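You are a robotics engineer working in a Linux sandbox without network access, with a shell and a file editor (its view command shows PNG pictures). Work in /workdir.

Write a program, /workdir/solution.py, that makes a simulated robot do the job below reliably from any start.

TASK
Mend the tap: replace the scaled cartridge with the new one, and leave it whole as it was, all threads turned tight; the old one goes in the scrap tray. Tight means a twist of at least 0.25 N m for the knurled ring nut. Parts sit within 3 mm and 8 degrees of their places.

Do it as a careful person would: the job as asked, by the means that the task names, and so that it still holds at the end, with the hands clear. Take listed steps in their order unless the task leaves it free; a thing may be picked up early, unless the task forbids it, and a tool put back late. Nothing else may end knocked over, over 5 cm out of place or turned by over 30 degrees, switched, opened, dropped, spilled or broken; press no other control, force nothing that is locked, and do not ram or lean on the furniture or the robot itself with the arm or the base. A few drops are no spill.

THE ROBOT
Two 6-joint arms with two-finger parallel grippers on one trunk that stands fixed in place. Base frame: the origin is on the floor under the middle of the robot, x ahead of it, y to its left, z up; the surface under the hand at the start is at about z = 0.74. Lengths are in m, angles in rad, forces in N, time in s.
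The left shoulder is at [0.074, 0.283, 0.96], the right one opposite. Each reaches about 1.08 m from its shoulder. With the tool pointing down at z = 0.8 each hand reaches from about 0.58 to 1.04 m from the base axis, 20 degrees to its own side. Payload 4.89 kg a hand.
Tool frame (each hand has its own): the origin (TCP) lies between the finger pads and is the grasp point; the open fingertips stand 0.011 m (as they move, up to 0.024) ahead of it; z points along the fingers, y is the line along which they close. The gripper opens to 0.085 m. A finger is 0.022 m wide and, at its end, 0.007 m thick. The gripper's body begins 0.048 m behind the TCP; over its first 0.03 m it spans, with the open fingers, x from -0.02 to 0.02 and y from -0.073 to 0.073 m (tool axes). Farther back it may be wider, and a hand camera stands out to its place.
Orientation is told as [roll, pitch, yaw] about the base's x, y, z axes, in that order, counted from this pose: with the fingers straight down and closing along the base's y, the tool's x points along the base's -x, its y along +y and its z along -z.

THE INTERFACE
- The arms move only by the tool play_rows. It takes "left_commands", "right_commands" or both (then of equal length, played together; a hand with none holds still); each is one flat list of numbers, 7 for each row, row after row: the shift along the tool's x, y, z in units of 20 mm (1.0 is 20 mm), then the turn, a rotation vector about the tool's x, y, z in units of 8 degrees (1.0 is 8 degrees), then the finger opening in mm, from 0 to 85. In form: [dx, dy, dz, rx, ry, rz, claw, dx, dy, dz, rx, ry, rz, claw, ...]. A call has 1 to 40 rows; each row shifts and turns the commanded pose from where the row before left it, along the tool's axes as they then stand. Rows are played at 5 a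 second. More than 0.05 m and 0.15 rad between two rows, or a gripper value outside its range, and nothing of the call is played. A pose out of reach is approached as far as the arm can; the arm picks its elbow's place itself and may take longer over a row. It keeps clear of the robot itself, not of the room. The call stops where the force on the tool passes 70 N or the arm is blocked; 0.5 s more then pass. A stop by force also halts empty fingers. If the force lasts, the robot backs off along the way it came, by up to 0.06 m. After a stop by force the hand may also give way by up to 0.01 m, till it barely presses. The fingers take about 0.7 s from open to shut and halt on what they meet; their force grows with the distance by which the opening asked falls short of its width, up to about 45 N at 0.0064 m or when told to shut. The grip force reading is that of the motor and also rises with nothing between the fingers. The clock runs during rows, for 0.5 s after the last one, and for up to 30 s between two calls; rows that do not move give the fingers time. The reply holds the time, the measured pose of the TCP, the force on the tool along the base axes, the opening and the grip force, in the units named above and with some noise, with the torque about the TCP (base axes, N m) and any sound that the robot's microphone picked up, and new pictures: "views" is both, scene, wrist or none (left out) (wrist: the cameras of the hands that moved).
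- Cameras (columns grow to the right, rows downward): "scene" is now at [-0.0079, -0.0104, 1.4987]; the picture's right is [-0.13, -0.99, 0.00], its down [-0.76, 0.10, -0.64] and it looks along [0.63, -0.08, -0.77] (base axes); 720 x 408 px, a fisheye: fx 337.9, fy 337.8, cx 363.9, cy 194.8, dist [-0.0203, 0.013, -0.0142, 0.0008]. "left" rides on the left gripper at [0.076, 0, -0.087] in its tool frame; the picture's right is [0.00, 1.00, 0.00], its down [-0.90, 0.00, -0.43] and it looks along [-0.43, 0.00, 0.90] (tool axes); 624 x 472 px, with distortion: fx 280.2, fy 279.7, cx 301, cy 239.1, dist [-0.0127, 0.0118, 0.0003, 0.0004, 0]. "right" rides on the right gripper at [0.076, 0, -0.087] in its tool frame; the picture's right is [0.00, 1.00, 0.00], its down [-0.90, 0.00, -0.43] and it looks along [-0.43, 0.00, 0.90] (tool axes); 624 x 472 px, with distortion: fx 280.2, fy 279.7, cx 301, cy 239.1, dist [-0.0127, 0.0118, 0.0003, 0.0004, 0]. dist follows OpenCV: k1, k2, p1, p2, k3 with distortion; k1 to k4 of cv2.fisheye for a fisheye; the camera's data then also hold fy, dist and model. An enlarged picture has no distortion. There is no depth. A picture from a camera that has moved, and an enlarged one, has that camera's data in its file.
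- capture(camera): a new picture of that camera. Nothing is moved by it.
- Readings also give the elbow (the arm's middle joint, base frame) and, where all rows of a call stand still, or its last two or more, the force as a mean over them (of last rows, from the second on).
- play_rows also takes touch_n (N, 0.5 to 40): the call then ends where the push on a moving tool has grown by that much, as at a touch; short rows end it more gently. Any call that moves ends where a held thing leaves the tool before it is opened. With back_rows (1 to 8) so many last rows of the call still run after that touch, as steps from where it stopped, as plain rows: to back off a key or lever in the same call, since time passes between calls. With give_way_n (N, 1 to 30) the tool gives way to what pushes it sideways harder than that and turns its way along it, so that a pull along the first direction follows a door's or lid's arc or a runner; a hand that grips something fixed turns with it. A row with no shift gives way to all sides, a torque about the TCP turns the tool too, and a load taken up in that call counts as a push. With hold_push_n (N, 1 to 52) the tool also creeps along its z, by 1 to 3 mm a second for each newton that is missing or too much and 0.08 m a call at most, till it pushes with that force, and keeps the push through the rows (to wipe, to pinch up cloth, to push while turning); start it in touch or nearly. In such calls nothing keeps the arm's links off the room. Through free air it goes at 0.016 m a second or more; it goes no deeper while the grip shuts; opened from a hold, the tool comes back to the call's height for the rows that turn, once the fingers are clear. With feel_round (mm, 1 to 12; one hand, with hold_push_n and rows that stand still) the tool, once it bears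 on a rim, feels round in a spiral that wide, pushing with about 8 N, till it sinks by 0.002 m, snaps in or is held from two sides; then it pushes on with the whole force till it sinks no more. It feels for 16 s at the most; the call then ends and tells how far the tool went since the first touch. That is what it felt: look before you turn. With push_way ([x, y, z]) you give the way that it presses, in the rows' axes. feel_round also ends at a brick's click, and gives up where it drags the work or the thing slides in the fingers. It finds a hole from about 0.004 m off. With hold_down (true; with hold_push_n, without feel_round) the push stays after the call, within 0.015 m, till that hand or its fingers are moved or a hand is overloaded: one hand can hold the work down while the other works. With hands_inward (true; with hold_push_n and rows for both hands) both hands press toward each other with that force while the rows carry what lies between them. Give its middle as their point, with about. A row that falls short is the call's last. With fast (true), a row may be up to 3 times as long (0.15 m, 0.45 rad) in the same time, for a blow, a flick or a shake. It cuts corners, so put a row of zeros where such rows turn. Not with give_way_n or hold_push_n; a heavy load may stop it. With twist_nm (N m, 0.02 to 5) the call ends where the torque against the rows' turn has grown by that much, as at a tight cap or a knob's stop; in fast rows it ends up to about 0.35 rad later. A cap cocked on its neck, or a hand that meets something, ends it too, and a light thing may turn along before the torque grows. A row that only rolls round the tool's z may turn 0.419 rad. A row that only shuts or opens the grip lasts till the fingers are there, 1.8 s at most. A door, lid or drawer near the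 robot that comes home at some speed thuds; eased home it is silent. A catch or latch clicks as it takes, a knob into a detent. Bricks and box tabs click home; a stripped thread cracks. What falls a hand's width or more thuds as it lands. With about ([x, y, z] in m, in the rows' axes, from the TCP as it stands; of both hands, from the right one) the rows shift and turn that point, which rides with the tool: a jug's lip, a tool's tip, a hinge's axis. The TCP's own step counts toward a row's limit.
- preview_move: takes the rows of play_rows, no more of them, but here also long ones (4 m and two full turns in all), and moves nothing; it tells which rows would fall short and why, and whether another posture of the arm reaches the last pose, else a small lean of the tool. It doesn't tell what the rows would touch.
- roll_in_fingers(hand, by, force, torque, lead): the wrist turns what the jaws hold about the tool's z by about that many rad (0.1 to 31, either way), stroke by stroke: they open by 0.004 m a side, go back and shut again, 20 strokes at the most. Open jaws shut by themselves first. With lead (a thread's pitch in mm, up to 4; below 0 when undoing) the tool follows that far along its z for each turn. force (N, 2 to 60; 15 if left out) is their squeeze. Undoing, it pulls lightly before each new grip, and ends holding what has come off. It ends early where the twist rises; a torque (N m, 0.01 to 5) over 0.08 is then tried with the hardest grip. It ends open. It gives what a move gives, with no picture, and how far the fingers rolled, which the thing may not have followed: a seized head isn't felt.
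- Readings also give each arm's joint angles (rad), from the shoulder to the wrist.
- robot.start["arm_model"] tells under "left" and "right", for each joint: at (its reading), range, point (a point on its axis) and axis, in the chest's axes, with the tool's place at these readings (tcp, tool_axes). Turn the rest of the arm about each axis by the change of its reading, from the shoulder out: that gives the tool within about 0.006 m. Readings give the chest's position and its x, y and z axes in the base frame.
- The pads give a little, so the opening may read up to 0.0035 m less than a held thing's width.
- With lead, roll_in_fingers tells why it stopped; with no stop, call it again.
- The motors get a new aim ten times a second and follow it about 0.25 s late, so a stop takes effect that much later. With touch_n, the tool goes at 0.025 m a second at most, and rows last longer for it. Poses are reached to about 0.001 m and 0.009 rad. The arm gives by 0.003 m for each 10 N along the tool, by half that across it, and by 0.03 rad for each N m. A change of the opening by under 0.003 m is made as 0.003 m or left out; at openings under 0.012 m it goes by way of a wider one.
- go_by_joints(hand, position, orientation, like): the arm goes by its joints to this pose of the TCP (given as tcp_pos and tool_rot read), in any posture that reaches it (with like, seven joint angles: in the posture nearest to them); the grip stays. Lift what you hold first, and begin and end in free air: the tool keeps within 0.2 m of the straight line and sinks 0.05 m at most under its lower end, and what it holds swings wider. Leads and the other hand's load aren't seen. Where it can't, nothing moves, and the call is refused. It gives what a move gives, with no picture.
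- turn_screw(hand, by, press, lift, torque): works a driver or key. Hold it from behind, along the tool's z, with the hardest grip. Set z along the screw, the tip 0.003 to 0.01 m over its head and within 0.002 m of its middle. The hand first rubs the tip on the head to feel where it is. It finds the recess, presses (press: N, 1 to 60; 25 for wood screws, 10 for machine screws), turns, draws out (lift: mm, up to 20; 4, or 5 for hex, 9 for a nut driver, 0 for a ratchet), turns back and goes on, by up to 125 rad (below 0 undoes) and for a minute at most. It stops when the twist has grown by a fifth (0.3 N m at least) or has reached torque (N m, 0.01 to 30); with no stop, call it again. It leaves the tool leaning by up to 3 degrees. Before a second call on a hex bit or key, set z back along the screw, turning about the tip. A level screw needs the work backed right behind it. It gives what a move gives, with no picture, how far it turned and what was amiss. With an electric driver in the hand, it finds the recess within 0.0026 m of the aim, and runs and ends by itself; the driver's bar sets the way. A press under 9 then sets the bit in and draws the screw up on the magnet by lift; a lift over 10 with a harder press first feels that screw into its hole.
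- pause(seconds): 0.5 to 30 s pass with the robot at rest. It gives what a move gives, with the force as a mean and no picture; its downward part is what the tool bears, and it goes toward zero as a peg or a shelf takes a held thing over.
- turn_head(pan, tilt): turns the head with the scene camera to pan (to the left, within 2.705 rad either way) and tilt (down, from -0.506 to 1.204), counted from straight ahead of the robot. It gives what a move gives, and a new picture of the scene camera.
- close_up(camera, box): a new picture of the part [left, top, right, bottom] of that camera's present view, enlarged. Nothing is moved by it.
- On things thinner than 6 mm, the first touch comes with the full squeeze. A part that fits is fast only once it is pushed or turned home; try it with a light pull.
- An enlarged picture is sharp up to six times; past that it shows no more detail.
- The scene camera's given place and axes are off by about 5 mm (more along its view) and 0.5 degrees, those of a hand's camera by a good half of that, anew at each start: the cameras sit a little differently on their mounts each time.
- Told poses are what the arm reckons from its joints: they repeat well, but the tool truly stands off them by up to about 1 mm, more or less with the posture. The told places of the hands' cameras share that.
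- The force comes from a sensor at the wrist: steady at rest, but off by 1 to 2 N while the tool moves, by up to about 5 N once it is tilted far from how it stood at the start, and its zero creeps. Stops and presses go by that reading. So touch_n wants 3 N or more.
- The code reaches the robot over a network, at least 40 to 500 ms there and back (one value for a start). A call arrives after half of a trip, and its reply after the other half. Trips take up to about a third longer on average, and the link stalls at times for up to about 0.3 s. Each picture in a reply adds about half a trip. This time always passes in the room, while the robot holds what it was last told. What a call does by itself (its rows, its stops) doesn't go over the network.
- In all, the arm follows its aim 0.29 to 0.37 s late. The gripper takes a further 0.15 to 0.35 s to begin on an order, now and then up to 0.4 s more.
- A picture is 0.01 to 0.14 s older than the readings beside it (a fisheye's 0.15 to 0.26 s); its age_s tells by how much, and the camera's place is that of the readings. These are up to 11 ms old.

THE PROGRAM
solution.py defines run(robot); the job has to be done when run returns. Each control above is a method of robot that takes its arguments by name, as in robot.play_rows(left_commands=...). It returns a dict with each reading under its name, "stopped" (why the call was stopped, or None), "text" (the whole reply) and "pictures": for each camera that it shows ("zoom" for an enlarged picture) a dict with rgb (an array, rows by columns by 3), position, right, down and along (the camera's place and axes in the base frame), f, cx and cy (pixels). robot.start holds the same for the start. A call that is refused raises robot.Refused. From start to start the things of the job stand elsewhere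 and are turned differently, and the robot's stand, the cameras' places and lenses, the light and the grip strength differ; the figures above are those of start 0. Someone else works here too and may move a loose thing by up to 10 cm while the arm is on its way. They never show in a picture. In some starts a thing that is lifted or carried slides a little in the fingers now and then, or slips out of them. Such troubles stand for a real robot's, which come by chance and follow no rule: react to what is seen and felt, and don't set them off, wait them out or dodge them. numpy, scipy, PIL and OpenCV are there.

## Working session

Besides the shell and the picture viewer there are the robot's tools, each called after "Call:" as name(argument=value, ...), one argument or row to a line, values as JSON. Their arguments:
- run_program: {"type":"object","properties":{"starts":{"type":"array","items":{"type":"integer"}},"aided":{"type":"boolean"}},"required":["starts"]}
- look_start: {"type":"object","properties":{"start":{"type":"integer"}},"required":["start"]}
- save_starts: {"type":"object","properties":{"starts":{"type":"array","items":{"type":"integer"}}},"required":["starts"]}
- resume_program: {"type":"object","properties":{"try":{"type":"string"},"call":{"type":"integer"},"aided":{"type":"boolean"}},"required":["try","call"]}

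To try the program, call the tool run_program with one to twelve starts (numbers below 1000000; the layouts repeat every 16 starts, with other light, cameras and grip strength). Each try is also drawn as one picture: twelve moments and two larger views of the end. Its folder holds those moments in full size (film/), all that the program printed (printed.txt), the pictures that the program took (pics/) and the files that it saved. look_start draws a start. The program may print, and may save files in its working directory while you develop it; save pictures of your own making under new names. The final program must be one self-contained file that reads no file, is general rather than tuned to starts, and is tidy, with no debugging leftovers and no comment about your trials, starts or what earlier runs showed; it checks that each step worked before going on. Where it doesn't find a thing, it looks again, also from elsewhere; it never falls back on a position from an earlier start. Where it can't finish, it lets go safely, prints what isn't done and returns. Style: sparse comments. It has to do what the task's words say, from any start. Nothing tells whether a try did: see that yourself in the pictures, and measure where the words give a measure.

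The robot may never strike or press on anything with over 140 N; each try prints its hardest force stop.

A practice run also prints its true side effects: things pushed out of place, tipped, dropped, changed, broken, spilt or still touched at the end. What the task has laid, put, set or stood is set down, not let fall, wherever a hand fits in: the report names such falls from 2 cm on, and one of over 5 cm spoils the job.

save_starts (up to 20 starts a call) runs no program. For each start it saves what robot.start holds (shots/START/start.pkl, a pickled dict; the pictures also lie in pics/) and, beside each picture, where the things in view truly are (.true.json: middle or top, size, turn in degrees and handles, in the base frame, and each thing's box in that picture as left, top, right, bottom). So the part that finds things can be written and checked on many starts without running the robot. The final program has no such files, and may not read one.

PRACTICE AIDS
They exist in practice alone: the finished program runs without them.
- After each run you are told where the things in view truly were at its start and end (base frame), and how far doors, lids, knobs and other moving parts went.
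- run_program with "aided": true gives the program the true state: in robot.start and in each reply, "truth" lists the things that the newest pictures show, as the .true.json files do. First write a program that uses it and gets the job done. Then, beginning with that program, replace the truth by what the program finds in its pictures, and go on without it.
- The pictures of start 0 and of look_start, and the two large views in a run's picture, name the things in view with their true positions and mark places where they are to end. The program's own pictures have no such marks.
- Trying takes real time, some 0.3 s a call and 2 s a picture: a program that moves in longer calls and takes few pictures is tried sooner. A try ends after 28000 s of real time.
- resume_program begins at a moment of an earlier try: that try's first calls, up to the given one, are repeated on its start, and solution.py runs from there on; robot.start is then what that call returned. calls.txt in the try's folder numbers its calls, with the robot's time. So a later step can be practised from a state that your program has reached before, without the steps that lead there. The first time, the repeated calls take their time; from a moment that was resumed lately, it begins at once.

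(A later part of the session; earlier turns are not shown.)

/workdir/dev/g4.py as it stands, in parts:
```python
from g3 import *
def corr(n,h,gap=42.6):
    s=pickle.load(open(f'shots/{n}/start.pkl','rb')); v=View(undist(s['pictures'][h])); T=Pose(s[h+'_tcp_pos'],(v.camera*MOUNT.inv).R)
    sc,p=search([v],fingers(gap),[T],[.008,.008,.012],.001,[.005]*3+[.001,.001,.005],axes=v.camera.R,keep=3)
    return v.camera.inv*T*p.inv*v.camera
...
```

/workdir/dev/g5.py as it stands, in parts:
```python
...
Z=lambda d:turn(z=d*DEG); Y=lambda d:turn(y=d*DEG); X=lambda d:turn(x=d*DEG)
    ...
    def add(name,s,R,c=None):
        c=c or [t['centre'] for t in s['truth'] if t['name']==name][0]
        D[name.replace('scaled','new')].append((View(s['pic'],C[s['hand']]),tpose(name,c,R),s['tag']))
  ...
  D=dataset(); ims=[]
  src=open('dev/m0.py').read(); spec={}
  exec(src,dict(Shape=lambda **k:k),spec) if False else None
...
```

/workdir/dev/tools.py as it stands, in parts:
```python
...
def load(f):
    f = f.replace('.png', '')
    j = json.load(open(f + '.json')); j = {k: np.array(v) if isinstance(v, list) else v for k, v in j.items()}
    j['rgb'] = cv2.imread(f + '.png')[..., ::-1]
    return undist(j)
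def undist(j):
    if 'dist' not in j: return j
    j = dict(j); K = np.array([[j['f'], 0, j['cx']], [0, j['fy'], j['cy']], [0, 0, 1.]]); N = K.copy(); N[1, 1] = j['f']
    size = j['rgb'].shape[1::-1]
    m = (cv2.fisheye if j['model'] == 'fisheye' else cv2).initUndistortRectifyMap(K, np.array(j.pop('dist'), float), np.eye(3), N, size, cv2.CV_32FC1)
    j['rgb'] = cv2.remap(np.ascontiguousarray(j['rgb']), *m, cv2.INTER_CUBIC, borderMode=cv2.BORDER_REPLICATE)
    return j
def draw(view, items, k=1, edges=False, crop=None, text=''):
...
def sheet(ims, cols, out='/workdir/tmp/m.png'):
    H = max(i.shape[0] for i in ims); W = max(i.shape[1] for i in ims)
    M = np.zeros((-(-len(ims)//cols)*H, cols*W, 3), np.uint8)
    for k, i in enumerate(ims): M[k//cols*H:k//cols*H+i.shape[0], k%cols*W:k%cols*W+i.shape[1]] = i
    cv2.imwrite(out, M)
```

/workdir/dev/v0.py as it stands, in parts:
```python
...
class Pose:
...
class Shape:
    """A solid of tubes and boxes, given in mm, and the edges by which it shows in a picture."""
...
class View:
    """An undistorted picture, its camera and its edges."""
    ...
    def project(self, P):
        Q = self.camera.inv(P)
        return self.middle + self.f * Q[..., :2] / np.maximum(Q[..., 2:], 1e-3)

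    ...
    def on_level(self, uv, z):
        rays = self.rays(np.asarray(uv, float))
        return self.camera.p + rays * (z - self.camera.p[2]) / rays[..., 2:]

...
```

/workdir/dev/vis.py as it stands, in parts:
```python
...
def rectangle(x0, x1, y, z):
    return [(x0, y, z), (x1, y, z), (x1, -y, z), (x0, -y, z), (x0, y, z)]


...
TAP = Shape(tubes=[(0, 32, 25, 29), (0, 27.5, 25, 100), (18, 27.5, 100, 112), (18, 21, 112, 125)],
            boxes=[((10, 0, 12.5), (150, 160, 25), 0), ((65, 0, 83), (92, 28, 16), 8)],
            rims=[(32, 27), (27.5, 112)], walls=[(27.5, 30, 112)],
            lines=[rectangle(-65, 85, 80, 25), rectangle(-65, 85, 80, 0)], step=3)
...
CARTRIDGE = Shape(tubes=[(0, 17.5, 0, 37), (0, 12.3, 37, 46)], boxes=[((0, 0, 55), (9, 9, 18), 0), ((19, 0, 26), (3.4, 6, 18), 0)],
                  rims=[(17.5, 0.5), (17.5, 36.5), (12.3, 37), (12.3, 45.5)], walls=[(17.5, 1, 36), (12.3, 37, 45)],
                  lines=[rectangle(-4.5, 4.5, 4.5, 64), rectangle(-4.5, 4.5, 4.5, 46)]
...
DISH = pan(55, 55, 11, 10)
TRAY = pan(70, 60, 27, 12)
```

View /workdir/tmp/m.png

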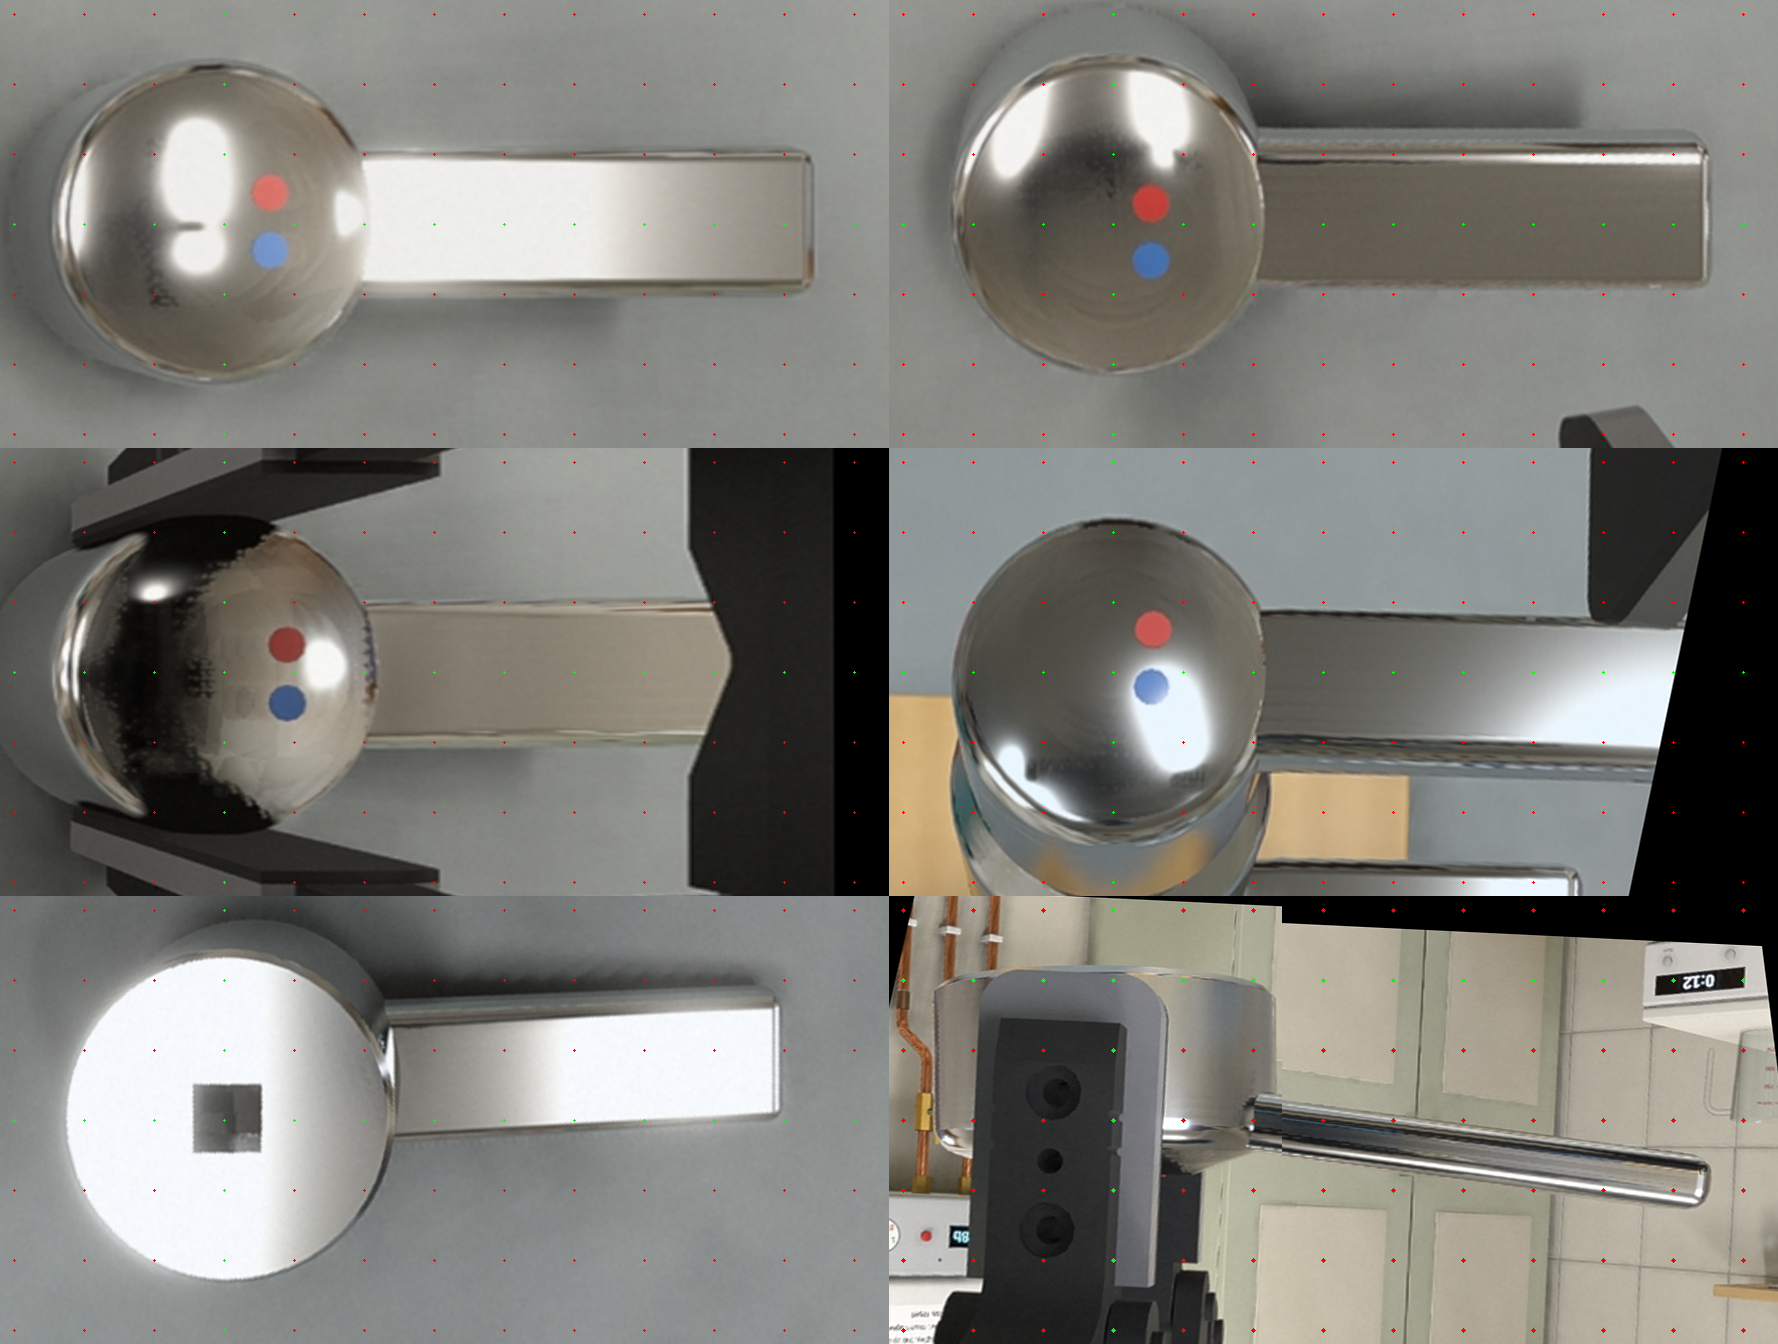

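```bash
cd /workdir && python - <<'E'
s=open('dev/m0.py').read()
a=s.index('LEVER = '); b=s.index('DOME = ')
s=s[:a]+'''LEVER = Shape(tubes=[(0, 24, 1, 22), (0, 22.6, 0, 23.3), (0, 13, 23, 26)], boxes=[((53, 0, 24), (67, 20.6, 6.4), 8)],
              rims=[(22.8, 0), (24, 1.2), (22.7, 23.3), (2.5, 27.5, 6, 4), (2.5, 27.5, 6, -4)], walls=[(24, 1, 21)],
              lines=[rectangle(-4.8, 4.8, 4.8, 0)] + [[(23, 9.9, z), (x, 9.9, z + 8.8), (x, -9.9, z + 8.8), (23, -9.9, z)] for x, z in ((86.2, 16.5), (85.3, 23.1))])
'''+s[b:]
s=s.replace("(17.5, 36.5), (12.3, 37), (12.3, 45.5)], walls=[(17.5, 1, 36), (12.3, 37, 45)]","(17.1, 36.4), (12.5, 36.8), (12.3, 45.5)], walls=[(17.5, 1, 36), (12.5, 37, 45)]").replace("20.7","20.4")
open('dev/m0.py','w').write(s)
E
cat dev/v0.py dev/m0.py > dev/vis.py; sed -i 's/gap=42.6/gap=42.8/' dev/g4.py; python dev/g5.py LEVER CARTRIDGE; cat > dev/g7.py <<'E'
from g5 import *
ims=[]
v=View(load('runs/016_start7/pics/432_zoom')); p=Pose([.547,.311,.74],Z(1))
S=Shape(boxes=[((0,0,1),(193,360,2),0),((48,0,133),(282,420,3),110)],lines=[rectangle(-96,96,180,2),[(96,210,2),(0,210,265),(0,-210,265),(96,-210,2),(96,210,2)]],step=8)
ims.append(draw(v,[(S,p),(TRAY,Pose([.754,-.22,.74],Z(80))),(DISH,Pose([.802,.234,.74],Z(61))),(TAP,Pose([.815,.013,.74],Z(-9)))],2)[420:1000,:1100])
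v=View(load('runs/016_start7/pics/434_left'),corr(7,'left')); ims.append(draw(v,[(S,p),(TRAY,Pose([.754,-.22,.74],Z(80))),(DISH,Pose([.802,.234,.74],Z(61)))],1.75)[:500])
sheet(ims,1)
E
python dev/g7.py
```

```text
lever table 0.38 [-2.39 -0.57 -0.  ] [-0.01 -0.    1.44]
lever table2 0.43 [-0.86 -1.94  0.  ] [-0.01 -0.01  0.  ]
lever gripped 0.32 [-2.33  0.21  0.  ] [-0.   -0.02  0.36]
lever in hand 0.45 [-0.82  0.29 -1.85] [ 0.12 -0.63  0.62]
lever side 0.47 [4.35 3.11 2.85] [ 0.87  0.4  -0.72]
lever level 0.43 [ 1.31 -0.05  0.66] [ 1.45  0.14 13.95]
lever side2 0.43 [3.3  3.42 1.33] [-0.24  0.44 -5.69]
lever bottom straight 0.57 [-1.51 -0.39  0.67] [ 0.13 -0.51 -2.88]
lever upside down 0.45 [ 0.32 -0.59 -0.  ] [ 0.29  0.16 -0.86]
lever upside down 2 0.48 [-0.25 -0.48  0.  ] [-0.38  0.21 -0.43]
028 0.31 [-0.24  3.33 -0.  ] [ 0.02 -0.01  5.13]
031 0.45 [-1.12  0.78 -0.  ] [ 0.01 -0.01  1.55]
    (24, 1.2) 559 0.27 -> 0.33 [-1. -1.]
    [(4.8, 4.8, 0), (4.8, -4.8, 0)] 16 0.53 -> 0.6 [-0.  -0.   0.2]
    [(-4.8, -4.8, 0), (-4.8, 4.8, 0)] 16 0.7 -> 0.78 [-0.2 -0.   0. ]
    [(86.2, 9.9, 25.3), (86.2, -9.9, 25.3)] 27 0.43 -> 0.48 [-0.4 -0.  -2. ]
    [(85.3, 9.9, 31.900000000000002), (85.3, -9.9, 31.900000000000002)] 53 0.2 -> 0.28 [-2.  0.  2.]
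scaled side 0.56 [-0.04 -0.12 -0.  ] [ 0.88 -0.1  10.43]
scaled side2 0.59 [ 0.33  0.34 -0.  ] [0.4  0.19 5.54]
new on tap 0.45 [-0.93 -0.24  0.  ] [ 0.03 -0.01 -0.34]
new on tap2 0.45 [-0.   -1.06  0.  ] [ 0.01  0.   -0.34]
016 0.47 [-1.06 -0.28 -0.  ] [ 0.06  0.06 -2.94]
020 0.53 [-0.57  0.38 -0.  ] [ 0.06 -0.06  1.37]
023 0.5 [-0.18  1.47 -0.01] [-0.06  0.   -0.32]
    (17.5, 0.5) 237 0.33 -> 0.44 [-0.2  0. ]
    (17.1, 36.4) 365 0.36 -> 0.45 [-0.2  0. ]
    (12.5, 36.8) 141 0.55 -> 0.68 [ 0.  -0.4]
    (12.3, 45.5) 268 0.42 -> 0.58 [ 0.2 -0.2]
    [(-4.5, 4.5, 64), (4.5, 4.5, 64)] 31 0.33 -> 0.46 [-0.  -0.2 -0.4]
    [(4.5, 4.5, 64), (4.5, -4.5, 64)] 36 0.33 -> 0.41 [-0.2 -0.  -0.2]
    [(-4.5, 4.5, 46), (4.5, 4.5, 46)] 13 0.27 -> 0.42 [-0.  -0.6 -0.6]
    [(4.5, 4.5, 46), (4.5, -4.5, 46)] 13 0.29 -> 0.45 [-0.  -0.   0.8]
    [(4.5, -4.5, 46), (-4.5, -4.5, 46)] 20 0.08 -> 0.25 [ 0.   0.4 -1.8]
    [(-4.5, -4.5, 46), (-4.5, 4.5, 46)] 20 0.13 -> 0.31 [0. 0. 1.]
    [(4.5, 4.5, 46), (4.5, 4.5, 64)] 57 0.28 -> 0.39 [-0.2 -0.2  0. ]
    [(-4.5, -4.5, 46), (-4.5, -4.5, 64)] 83 0.26 -> 0.47 [ 0.4  0.2 -0. ]
    [(-4.5, 4.5, 46), (-4.5, 4.5, 64)] 50 0.34 -> 0.42 [ 0.  -0.2  0. ]
    [(20.4, -3, 17), (20.4, 0, 17)] 4 0.33 -> 0.42 [ 0.2 -0.   2. ]
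    [(20.4, 0, 35), (20.4, 3, 35)] 8 0.4 -> 0.46 [-0.2 -0.   0.2]
    [(20.4, 3, 17), (20.4, 0, 17)] 5 0.37 -> 0.57 [-0.4 -0.  -2.4]
    [(17.3, -3, 17), (17.3, -3, 35)] 48 0.42 -> 0.58 [-0.2 -0.6  0. ]
    [(17.3, 3, 17), (17.3, 3, 35)] 7 0.41 -> 0.68 [-0.2  0.  -0. ]
```

View /workdir/tmp/m.png

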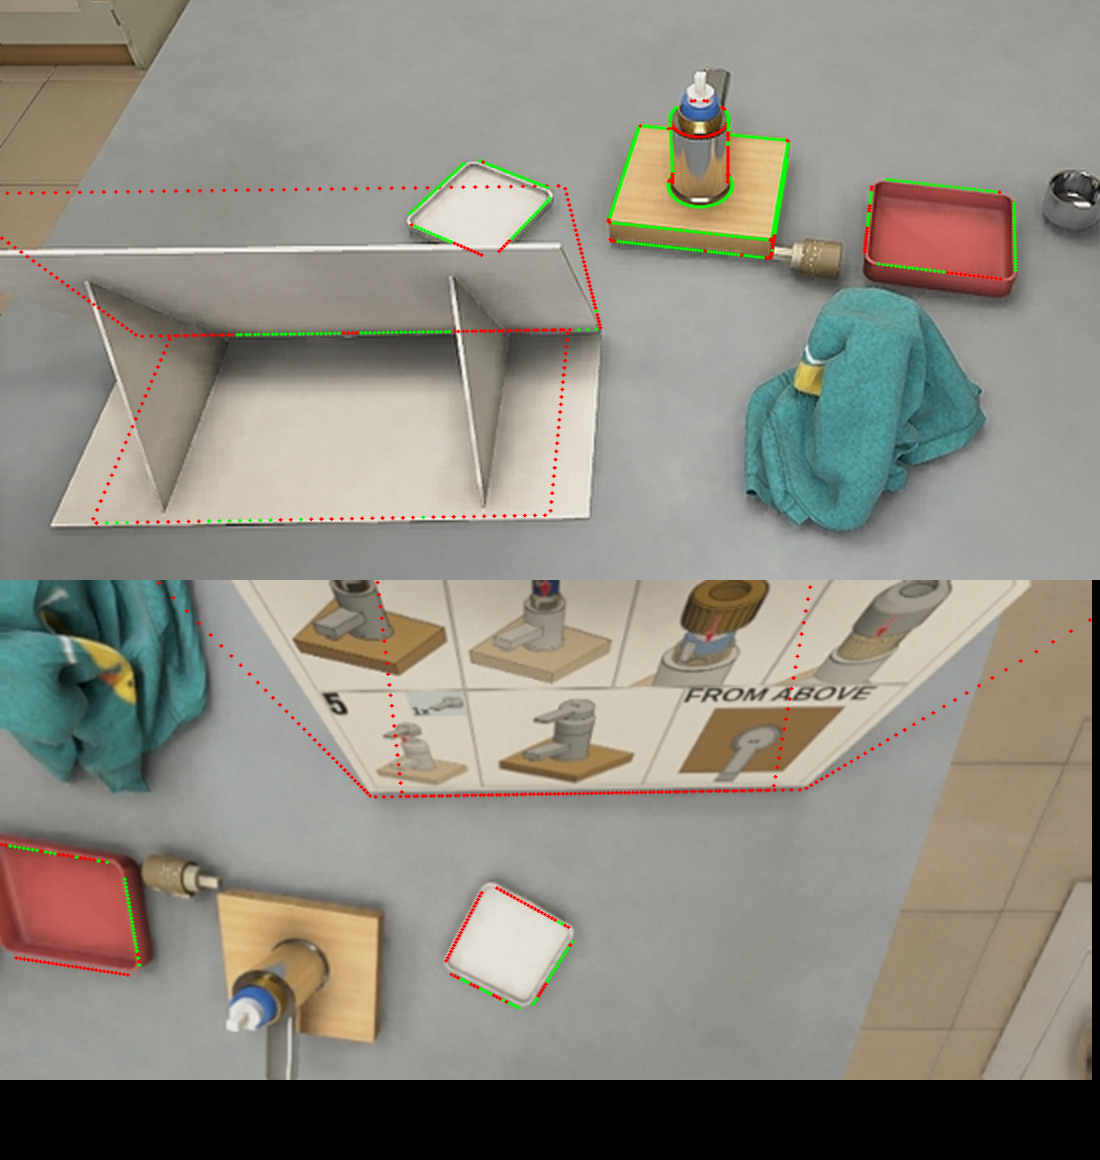

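```bash
cd /workdir && cat > dev/g8.py <<'E'
from g5 import *
v=View(load('runs/016_start7/pics/432_zoom')); p=Pose([.547,.311,.74],Z(1))
px=lambda u,w:np.array([u/2,(w+420)/2])
for uv,z in((px(560,245),1.005),(px(484,505),.743),(px(165,510),.743),(px(590,517),.742),(px(52,525),.742),(px(601,329),.742),(px(453,277),.94),(px(87,282),.94),(px(453,277),.95),(px(87,282),.95)): print(p.inv(v.on_level(uv,z))*1000)
ims=[]
for n in (0,1,3,4,5,8,9,12,15,16,18,19,21,22,24,25,28,30,31,50):
    s=pickle.load(open(f'shots/{n}/start.pkl','rb')); v=View(undist(s['pictures']['scene']))
    y,x=np.meshgrid(np.arange(.75,-.75,-.01),np.arange(1.2,.3,-.01)); uv=v.project(np.stack([x,y,0*x+.74],-1)).astype(np.float32)
    o=cv2.remap(cv2.blur(v.rgb,(3,3)),uv[...,0],uv[...,1],cv2.INTER_LINEAR)
    c=np.log(o+8.); c-=c.mean(2,keepdims=True); c-=np.median(c[15:65,35:115].reshape(-1,3),0)
    m=np.uint8(np.clip(norm(c,axis=2)/.3*255,0,255))
    ims.append(cv2.resize(np.hstack([o[...,::-1],cv2.applyColorMap(m,cv2.COLORMAP_JET)]),None,fx=1.35,fy=1.35))
    T={t['name']:t for t in (lambda t:t.get('things',t) if isinstance(t,dict) else t)(json.load(open(f'shots/{n}/pics/000_scene.true.json')))}
    g=lambda q:c[int((1.2-q[0])*100),int((.75-q[1])*100)]
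    if n%3==0: print(n,g(T['scrap tray']['centre']),g(np.add(T['chrome dome']['centre'],[.03,-.055,0])),g(np.add(T['new cartridge']['centre'],[.015,.005,0])))
sheet(ims,4)
E
python dev/g8.py
```

```text
[ -57.61 -212.09  265.  ]
[ -87.28 -127.64    3.  ]
[-86.78 124.43   3.  ]
[ -99.17 -212.42    2.  ]
[-97.89 209.22   2.  ]
[  95.15 -210.94    2.  ]
[ -23.33 -127.36  200.  ]
[-23.04 129.41 200.  ]
[ -32.75 -130.44  210.  ]
[-32.45 121.79 210.  ]
0 [ 0.46 -0.21 -0.25] [ 0.2   0.05 -0.25] [-0.23 -0.05  0.27]
3 [ 0.5  -0.22 -0.28] [ 0.26  0.05 -0.31] [-0.29 -0.04  0.33]
9 [ 0.52 -0.23 -0.29] [ 0.27  0.04 -0.31] [-0.43 -0.03  0.45]Traceback (most recent call last):
  File "/workdir/dev/g8.py", line 15, in <module>
    if n%3==0: print(n,g(T['scrap tray']['centre']),g(np.add(T['chrome dome']['centre'],[.03,-.055,0])),g(np.add(T['new cartridge']['centre'],[.015,.005,0])))
                         ~^^^^^^^^^^^^^^
KeyError: 'scrap tray'
```

View /workdir/tmp/m.png

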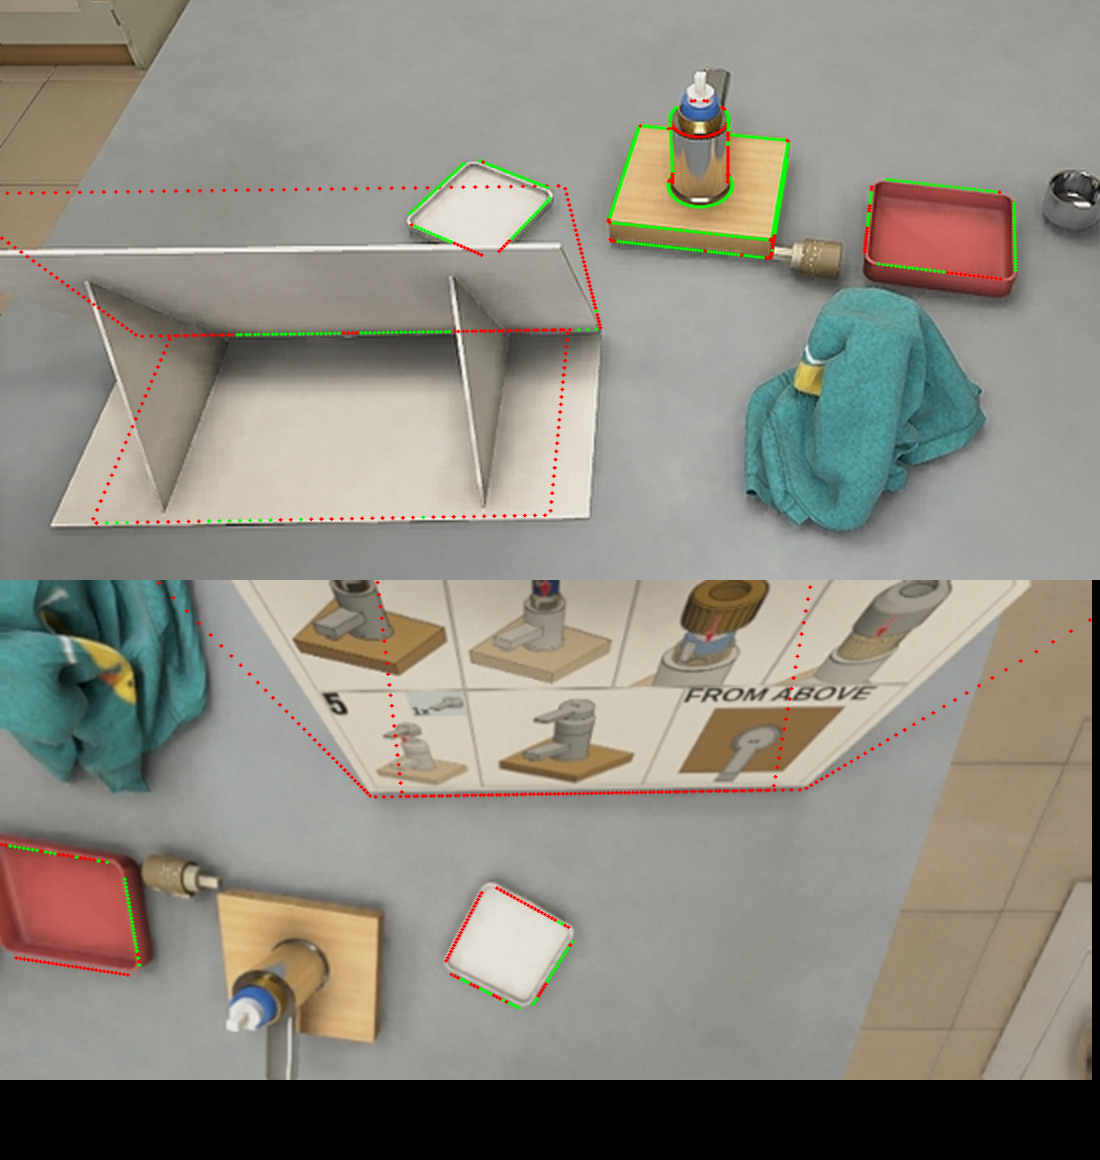

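```bash
cd /workdir && ls -la . dev runs | head -120 && cat dev/v0.py
```

```text
.:
total 44
drwxr-xr-x  8 agent agent 4096 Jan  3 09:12 .
drwxr-xr-x 22 root  root  4096 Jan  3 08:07 ..
drwxr-xr-x  2 agent agent 4096 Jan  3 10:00 dev
drwxr-xr-x  2 agent agent 4096 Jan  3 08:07 pics
drwxr-xr-x 19 agent agent 4096 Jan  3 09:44 runs
drwxr-xr-x 35 agent agent 4096 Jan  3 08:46 shots
-rw-r--r--  1 agent agent 9063 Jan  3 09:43 solution.py
drwxr-xr-x  3 agent agent 4096 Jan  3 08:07 start0
drwxr-xr-x  2 agent agent 4096 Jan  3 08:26 tmp

dev:
total 104
drwxr-xr-x 2 agent agent  4096 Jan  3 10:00 .
drwxr-xr-x 8 agent agent  4096 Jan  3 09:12 ..
-rw-r--r-- 1 agent agent  7378 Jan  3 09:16 aided1.py
-rw-r--r-- 1 agent agent  2997 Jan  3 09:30 e10.py
-rw-r--r-- 1 agent agent  3754 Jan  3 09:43 e11.py
-rw-r--r-- 1 agent agent  1845 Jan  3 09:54 g1.py
-rw-r--r-- 1 agent agent  1111 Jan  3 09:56 g2.py
-rw-r--r-- 1 agent agent  1348 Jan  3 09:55 g3.py
-rw-r--r-- 1 agent agent  1214 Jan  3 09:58 g4.py
-rw-r--r-- 1 agent agent  3633 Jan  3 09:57 g5.py
-rw-r--r-- 1 agent agent   929 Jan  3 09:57 g6.py
-rw-r--r-- 1 agent agent   604 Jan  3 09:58 g7.py
-rw-r--r-- 1 agent agent  1370 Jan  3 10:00 g8.py
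-rw-r--r-- 1 agent agent  5309 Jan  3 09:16 lib0.py
-rw-r--r-- 1 agent agent  2315 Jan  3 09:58 m0.py
-rw-r--r-- 1 agent agent   591 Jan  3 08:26 mont.py
-rw-r--r-- 1 agent agent   143 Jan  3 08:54 pr.sh
-rw-r--r-- 1 agent agent  2206 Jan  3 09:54 tools.py
-rw-r--r-- 1 agent agent  9612 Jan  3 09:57 v0.py
-rw-r--r-- 1 agent agent 11927 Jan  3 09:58 vis.py

runs:
total 76
drwxr-xr-x 19 agent agent 4096 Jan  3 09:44 .
drwxr-xr-x  8 agent agent 4096 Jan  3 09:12 ..
drwxr-xr-x  3 agent agent 4096 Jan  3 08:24 002_start1
drwxr-xr-x  4 agent agent 4096 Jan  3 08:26 003_start0
drwxr-xr-x  4 agent agent 4096 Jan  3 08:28 004_start0
drwxr-xr-x  4 agent agent 4096 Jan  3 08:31 005_start0
drwxr-xr-x  4 agent agent 4096 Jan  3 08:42 006_start0
drwxr-xr-x  4 agent agent 4096 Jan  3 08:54 008_start0
drwxr-xr-x  4 agent agent 4096 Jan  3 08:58 009_start0
drwxr-xr-x  4 agent agent 4096 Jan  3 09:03 010_start0
drwxr-xr-x  4 agent agent 4096 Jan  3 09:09 011_start0
drwxr-xr-x  4 agent agent 4096 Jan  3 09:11 012_start0
drwxr-xr-x  4 agent agent 4096 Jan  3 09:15 013_start0
drwxr-xr-x  4 agent agent 4096 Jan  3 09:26 014_start1
drwxr-xr-x  4 agent agent 4096 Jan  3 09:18 014_start3
drwxr-xr-x  4 agent agent 4096 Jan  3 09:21 014_start5
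drwxr-xr-x  4 agent agent 4096 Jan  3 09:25 014_start7
drwxr-xr-x  4 agent agent 4096 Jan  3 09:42 015_start7
drwxr-xr-x  4 agent agent 4096 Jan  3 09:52 016_start7
import cv2
import numpy as np
from scipy.ndimage import map_coordinates
from scipy.spatial import cKDTree
from scipy.spatial.transform import Rotation

MM = 0.001
DEG = np.pi / 180
UP = np.array([0.0, 0.0, 1.0])
norm = np.linalg.norm


def turn(x=0.0, y=0.0, z=0.0):
    return Rotation.from_rotvec([x, y, z]).as_matrix()


class Pose:
    def __init__(self, p=(0, 0, 0), R=np.eye(3)):
        self.p, self.R = np.array(p, float), R

    def __mul__(self, other):
        return Pose(self(other.p), self.R @ other.R)

    def __call__(self, points):
        return np.asarray(points) @ self.R.T + self.p

    def __add__(self, shift):
        return Pose(self.p + shift, self.R)

    @property
    def inv(self):
        return Pose(-self.p @ self.R, self.R.T)

    @property
    def yaw(self):
        return np.arctan2(-self.R[0, 1], self.R[1, 1])

    @property
    def tilt(self):
        return np.arccos(np.clip(self.R[2, 2], -1, 1))


class Shape:
    """A solid of tubes and boxes, given in mm, and the edges by which it shows in a picture."""

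    def __init__(self, tubes=(), boxes=(), rims=(), walls=(), lines=(), step=2.0):
        self.tubes = np.reshape(tubes, (-1, 4)) * MM
        self.boxes = [(Pose(np.multiply(b[0], MM), turn(y=-b[2] * DEG)), np.multiply(b[1], MM / 2)) for b in boxes]
        self.walls, self.step = walls, step
        edges = [np.zeros((0, 6))]
        for r, z, *middle in rims:
            a = np.linspace(0, 2 * np.pi, max(16, int(2 * np.pi * r / step)), endpoint=False)
            x, y = middle or (0, 0)
            edges.append(np.c_[x + r * np.cos(a), y + r * np.sin(a), z + 0 * a, -np.sin(a), np.cos(a), 0 * a])
        for corners in lines:
            edges += [self.line(a, b) for a, b in zip(corners, corners[1:])]
        self.edges = np.vstack(edges)

    def line(self, a, b):
        a, way = np.array(a, float), np.subtract(b, a)
        n = max(2, int(norm(way) / self.step))
        return np.c_[a + np.outer((np.arange(n) + 0.5) / n, way), np.tile(way / norm(way), (n, 1))]

    def distance(self, P):
        gaps = [np.stack([np.maximum((r0 or -1) - norm(P[..., :2], axis=-1), norm(P[..., :2], axis=-1) - r1),
                          np.maximum(z0 - P[..., 2], P[..., 2] - z1)], -1) for r0, r1, z0, z1 in self.tubes]
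        gaps += [abs(pose.inv(P)) - half for pose, half in self.boxes]
        return np.min([norm(np.maximum(g, 0), axis=-1) + np.minimum(g.max(-1), 0) for g in gaps], 0)

    def hides(self, P, eye):
        rays = (eye - P) / norm(eye - P, axis=1)[:, None]
        reach = np.arange(1, 30) ** 1.3 * self.step * MM / 2
        return self.distance(P[:, None] + reach[:, None] * rays[:, None]).min(1) < -0.2 * self.step * MM

    def outline(self, pose, eye):
        eye = pose.inv(eye)
        edges = [self.edges]
        for r, z0, z1 in self.walls:
            if norm(eye[:2]) > 1.3 * r * MM:
                for side in (-1, 1):
                    a = np.arctan2(eye[1], eye[0]) + side * np.arccos(r * MM / norm(eye[:2]))
                    edges.append(self.line((r * np.cos(a), r * np.sin(a), z0), (r * np.cos(a), r * np.sin(a), z1)))
        edges = np.vstack(edges)
        P, T = edges[:, :3] * MM, edges[:, 3:]
        seen = ~self.hides(P, eye) & (norm(np.cross(T, eye - P), axis=1) > 0.3 * norm(eye - P, axis=1))
        return pose(P[seen]), T[seen] @ pose.R.T


class View:
    """An undistorted picture, its camera and its edges."""

    def __init__(self, picture, correction=Pose()):
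        self.rgb = np.ascontiguousarray(picture['rgb'])
        self.f, self.middle = picture['f'], np.array([picture['cx'], picture['cy']])
        axes = Rotation.from_matrix(np.c_[picture['right'], picture['down'], picture['along']]).as_matrix()
        self.camera = Pose(picture['position'], axes) * correction
        self.size = np.array(self.rgb.shape[1::-1])
        smooth = cv2.GaussianBlur(self.rgb.astype(np.float32), (0, 0), 1.0)
        gx, gy = (cv2.Sobel(smooth, -1, *d, scale=1 / 8) for d in ((1, 0), (0, 1)))
        a, b = (gx * gx - gy * gy).mean(2), (2 * gx * gy).mean(2)
        slope, angle = np.hypot(a, b) ** 0.5, np.arctan2(b, a) / 2
        grain = max(0.35, np.percentile(slope, 30))
        dx, dy = ((100 * slope * g(angle)).astype(np.int16) for g in (np.cos, np.sin))
        v, u = np.nonzero(cv2.Canny(dx, dy, 250 * grain, 450 * grain, L2gradient=True))
        self.angle = angle[v, u]
        normal = np.c_[np.cos(self.angle), np.sin(self.angle)]
        before, here, after = (map_coordinates(slope, (np.c_[u, v] + k * normal).T[::-1], order=1) for k in (-1, 0, 1))
        peak = np.clip((after - before) / (2 * np.maximum(2 * here - before - after, 1e-3)), -1, 1)
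        self.edges = np.c_[u, v] + peak[:, None] * normal
        self.strength = here / (here + 0.22 * np.sqrt(smooth[v, u].mean(1) + 10))
        self.tree = cKDTree(self.key(self.edges, self.angle))
        self.maps = {}

    @staticmethod
    def key(uv, angle):
        return np.c_[uv, 2.5 * np.cos(2 * angle), 2.5 * np.sin(2 * angle)]

    def project(self, P):
        Q = self.camera.inv(P)
        return self.middle + self.f * Q[..., :2] / np.maximum(Q[..., 2:], 1e-3)

    def rays(self, uv):
        return np.concatenate([(uv - self.middle) / self.f, np.ones_like(uv[..., :1])], -1) @ self.camera.R.T

    def on_level(self, uv, z):
        rays = self.rays(np.asarray(uv, float))
        return self.camera.p + rays * (z - self.camera.p[2]) / rays[..., 2:]

    def shows(self, P, margin=2):
        uv = self.project(P)
        return ((uv > margin) & (uv < self.size - 1 - margin)).all(-1)

    def normals(self, P, T):
        along = self.project(P + T * MM) - self.project(P)
        return np.arctan2(along[:, 0], -along[:, 1])

    def match(self, P, T, slack):
        """For each model point: the way across its edge, the miss along that way, and the quality of the match."""
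        uv, angle = self.project(P), self.normals(P, T)
        pixel = self.camera.inv(P)[:, 2] / self.f
        d, i = self.tree.query(self.key(uv, angle), k=4)
        quality = self.strength[i] * np.exp(-0.5 * d ** 2 / ((slack / pixel) ** 2 + 0.7)[:, None])
        quality *= np.cos(self.angle[i] - angle[:, None]) ** 16
        found = self.edges[i[np.arange(len(P)), quality.argmax(1)]]
        across = np.cross(P - self.camera.p, T)
        across /= norm(across, axis=1)[:, None] + 1e-12
        miss = (self.rays(found) * across).sum(1) * pixel * self.f
        return across, miss, quality.max(1)

    def nearness(self, blur):
        if blur not in self.maps:
            self.maps[blur] = maps = np.zeros((12, *self.rgb.shape[:2]), np.float32)
            u, v = np.clip(np.rint(self.edges), 0, self.size - 1).astype(int).T
            for k in range(12):
                for least in (0.3, 0.65):
                    keep = (np.cos(2 * self.angle - k * np.pi / 6) > np.cos(30 * DEG)) & (self.strength > least)
                    empty = np.ones(maps.shape[1:], np.uint8)
                    empty[v[keep], u[keep]] = 0
                    maps[k] += 0.5 / (1 + np.minimum(cv2.distanceTransform(empty, cv2.DIST_L2, 3) / blur, 9) ** 3)
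        return self.maps[blur]

    def sweep(self, shape, pose, shifts, step):
        P, T = shape.outline(pose, self.camera.p)
        P, T = P[::len(P) // 120 + 1], T[::len(P) // 120 + 1]
        bins = np.rint(self.normals(P, T) * 12 / np.pi).astype(int) % 12
        u, v = np.moveaxis(np.clip(np.rint(self.project(P + shifts[:, None])), 0, self.size - 1).astype(int), -1, 0)
        blur = 1.5 ** round(np.log(max(1.3, 0.8 * step * self.f / norm(pose.p - self.camera.p))) / np.log(1.5))
        return self.nearness(blur)[bins, v, u].mean(1)


def settle(views, shape, pose, spread, slack=1.5 * MM, axes=np.eye(3)):
    """Draws a pose onto the edges. spread: how far it may shift and turn along the given axes."""
    spread, moved = np.array(spread, float), np.zeros(6)
    for k, width in enumerate(np.geomspace(slack, 0.2 * MM, 9)):
        if k % 4 == 0:
            outlines = [shape.outline(pose, view.camera.p) for view in views]
            outlines = [(pose.inv(P)[v.shows(P)], (T @ pose.R)[v.shows(P)]) for v, (P, T) in zip(views, outlines)]
        P = np.vstack([pose(P) for P, _ in outlines])
        if len(P) < 20:
            return 0.0, pose
        across, miss, quality = map(np.concatenate, zip(*[v.match(pose(Q), T @ pose.R.T, width) for v, (Q, T) in zip(views, outlines)]))
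        J = np.c_[across @ axes, np.cross(P - pose.p, across) @ axes] * spread
        weighted = J.T * quality / (0.6 * MM) ** 2
        change = np.linalg.solve(weighted @ J + np.eye(6), weighted @ miss - moved)
        moved += change
        change *= spread
        pose = Pose(pose.p + axes @ change[:3], turn(*axes @ change[3:]) @ pose.R)
    return quality.mean(), pose


def search(views, shape, guesses, extent, step, spread, axes=np.eye(3), keep=4):
    """The best fit near any of the guessed poses; extent: how far to look along each axis."""
    grid = np.meshgrid(*[np.arange(-round(e / step), round(e / step) + 1) * step for e in extent])
    shifts = np.reshape(grid, (3, -1)).T @ axes.T
    tries = []
    for guess in guesses:
        scores = sum(view.sweep(shape, guess, shifts, step) for view in views)
        for _ in range(3):
            best = shifts[scores.argmax()]
            tries.append((scores.max(), guess + best))
            scores[norm(shifts - best, axis=1) < 1.5 * step] = 0
    tries.sort(key=lambda t: -t[0])
    return max((settle(views, shape, pose, spread, step, axes) for _, pose in tries[:keep]), key=lambda t: t[0])
```

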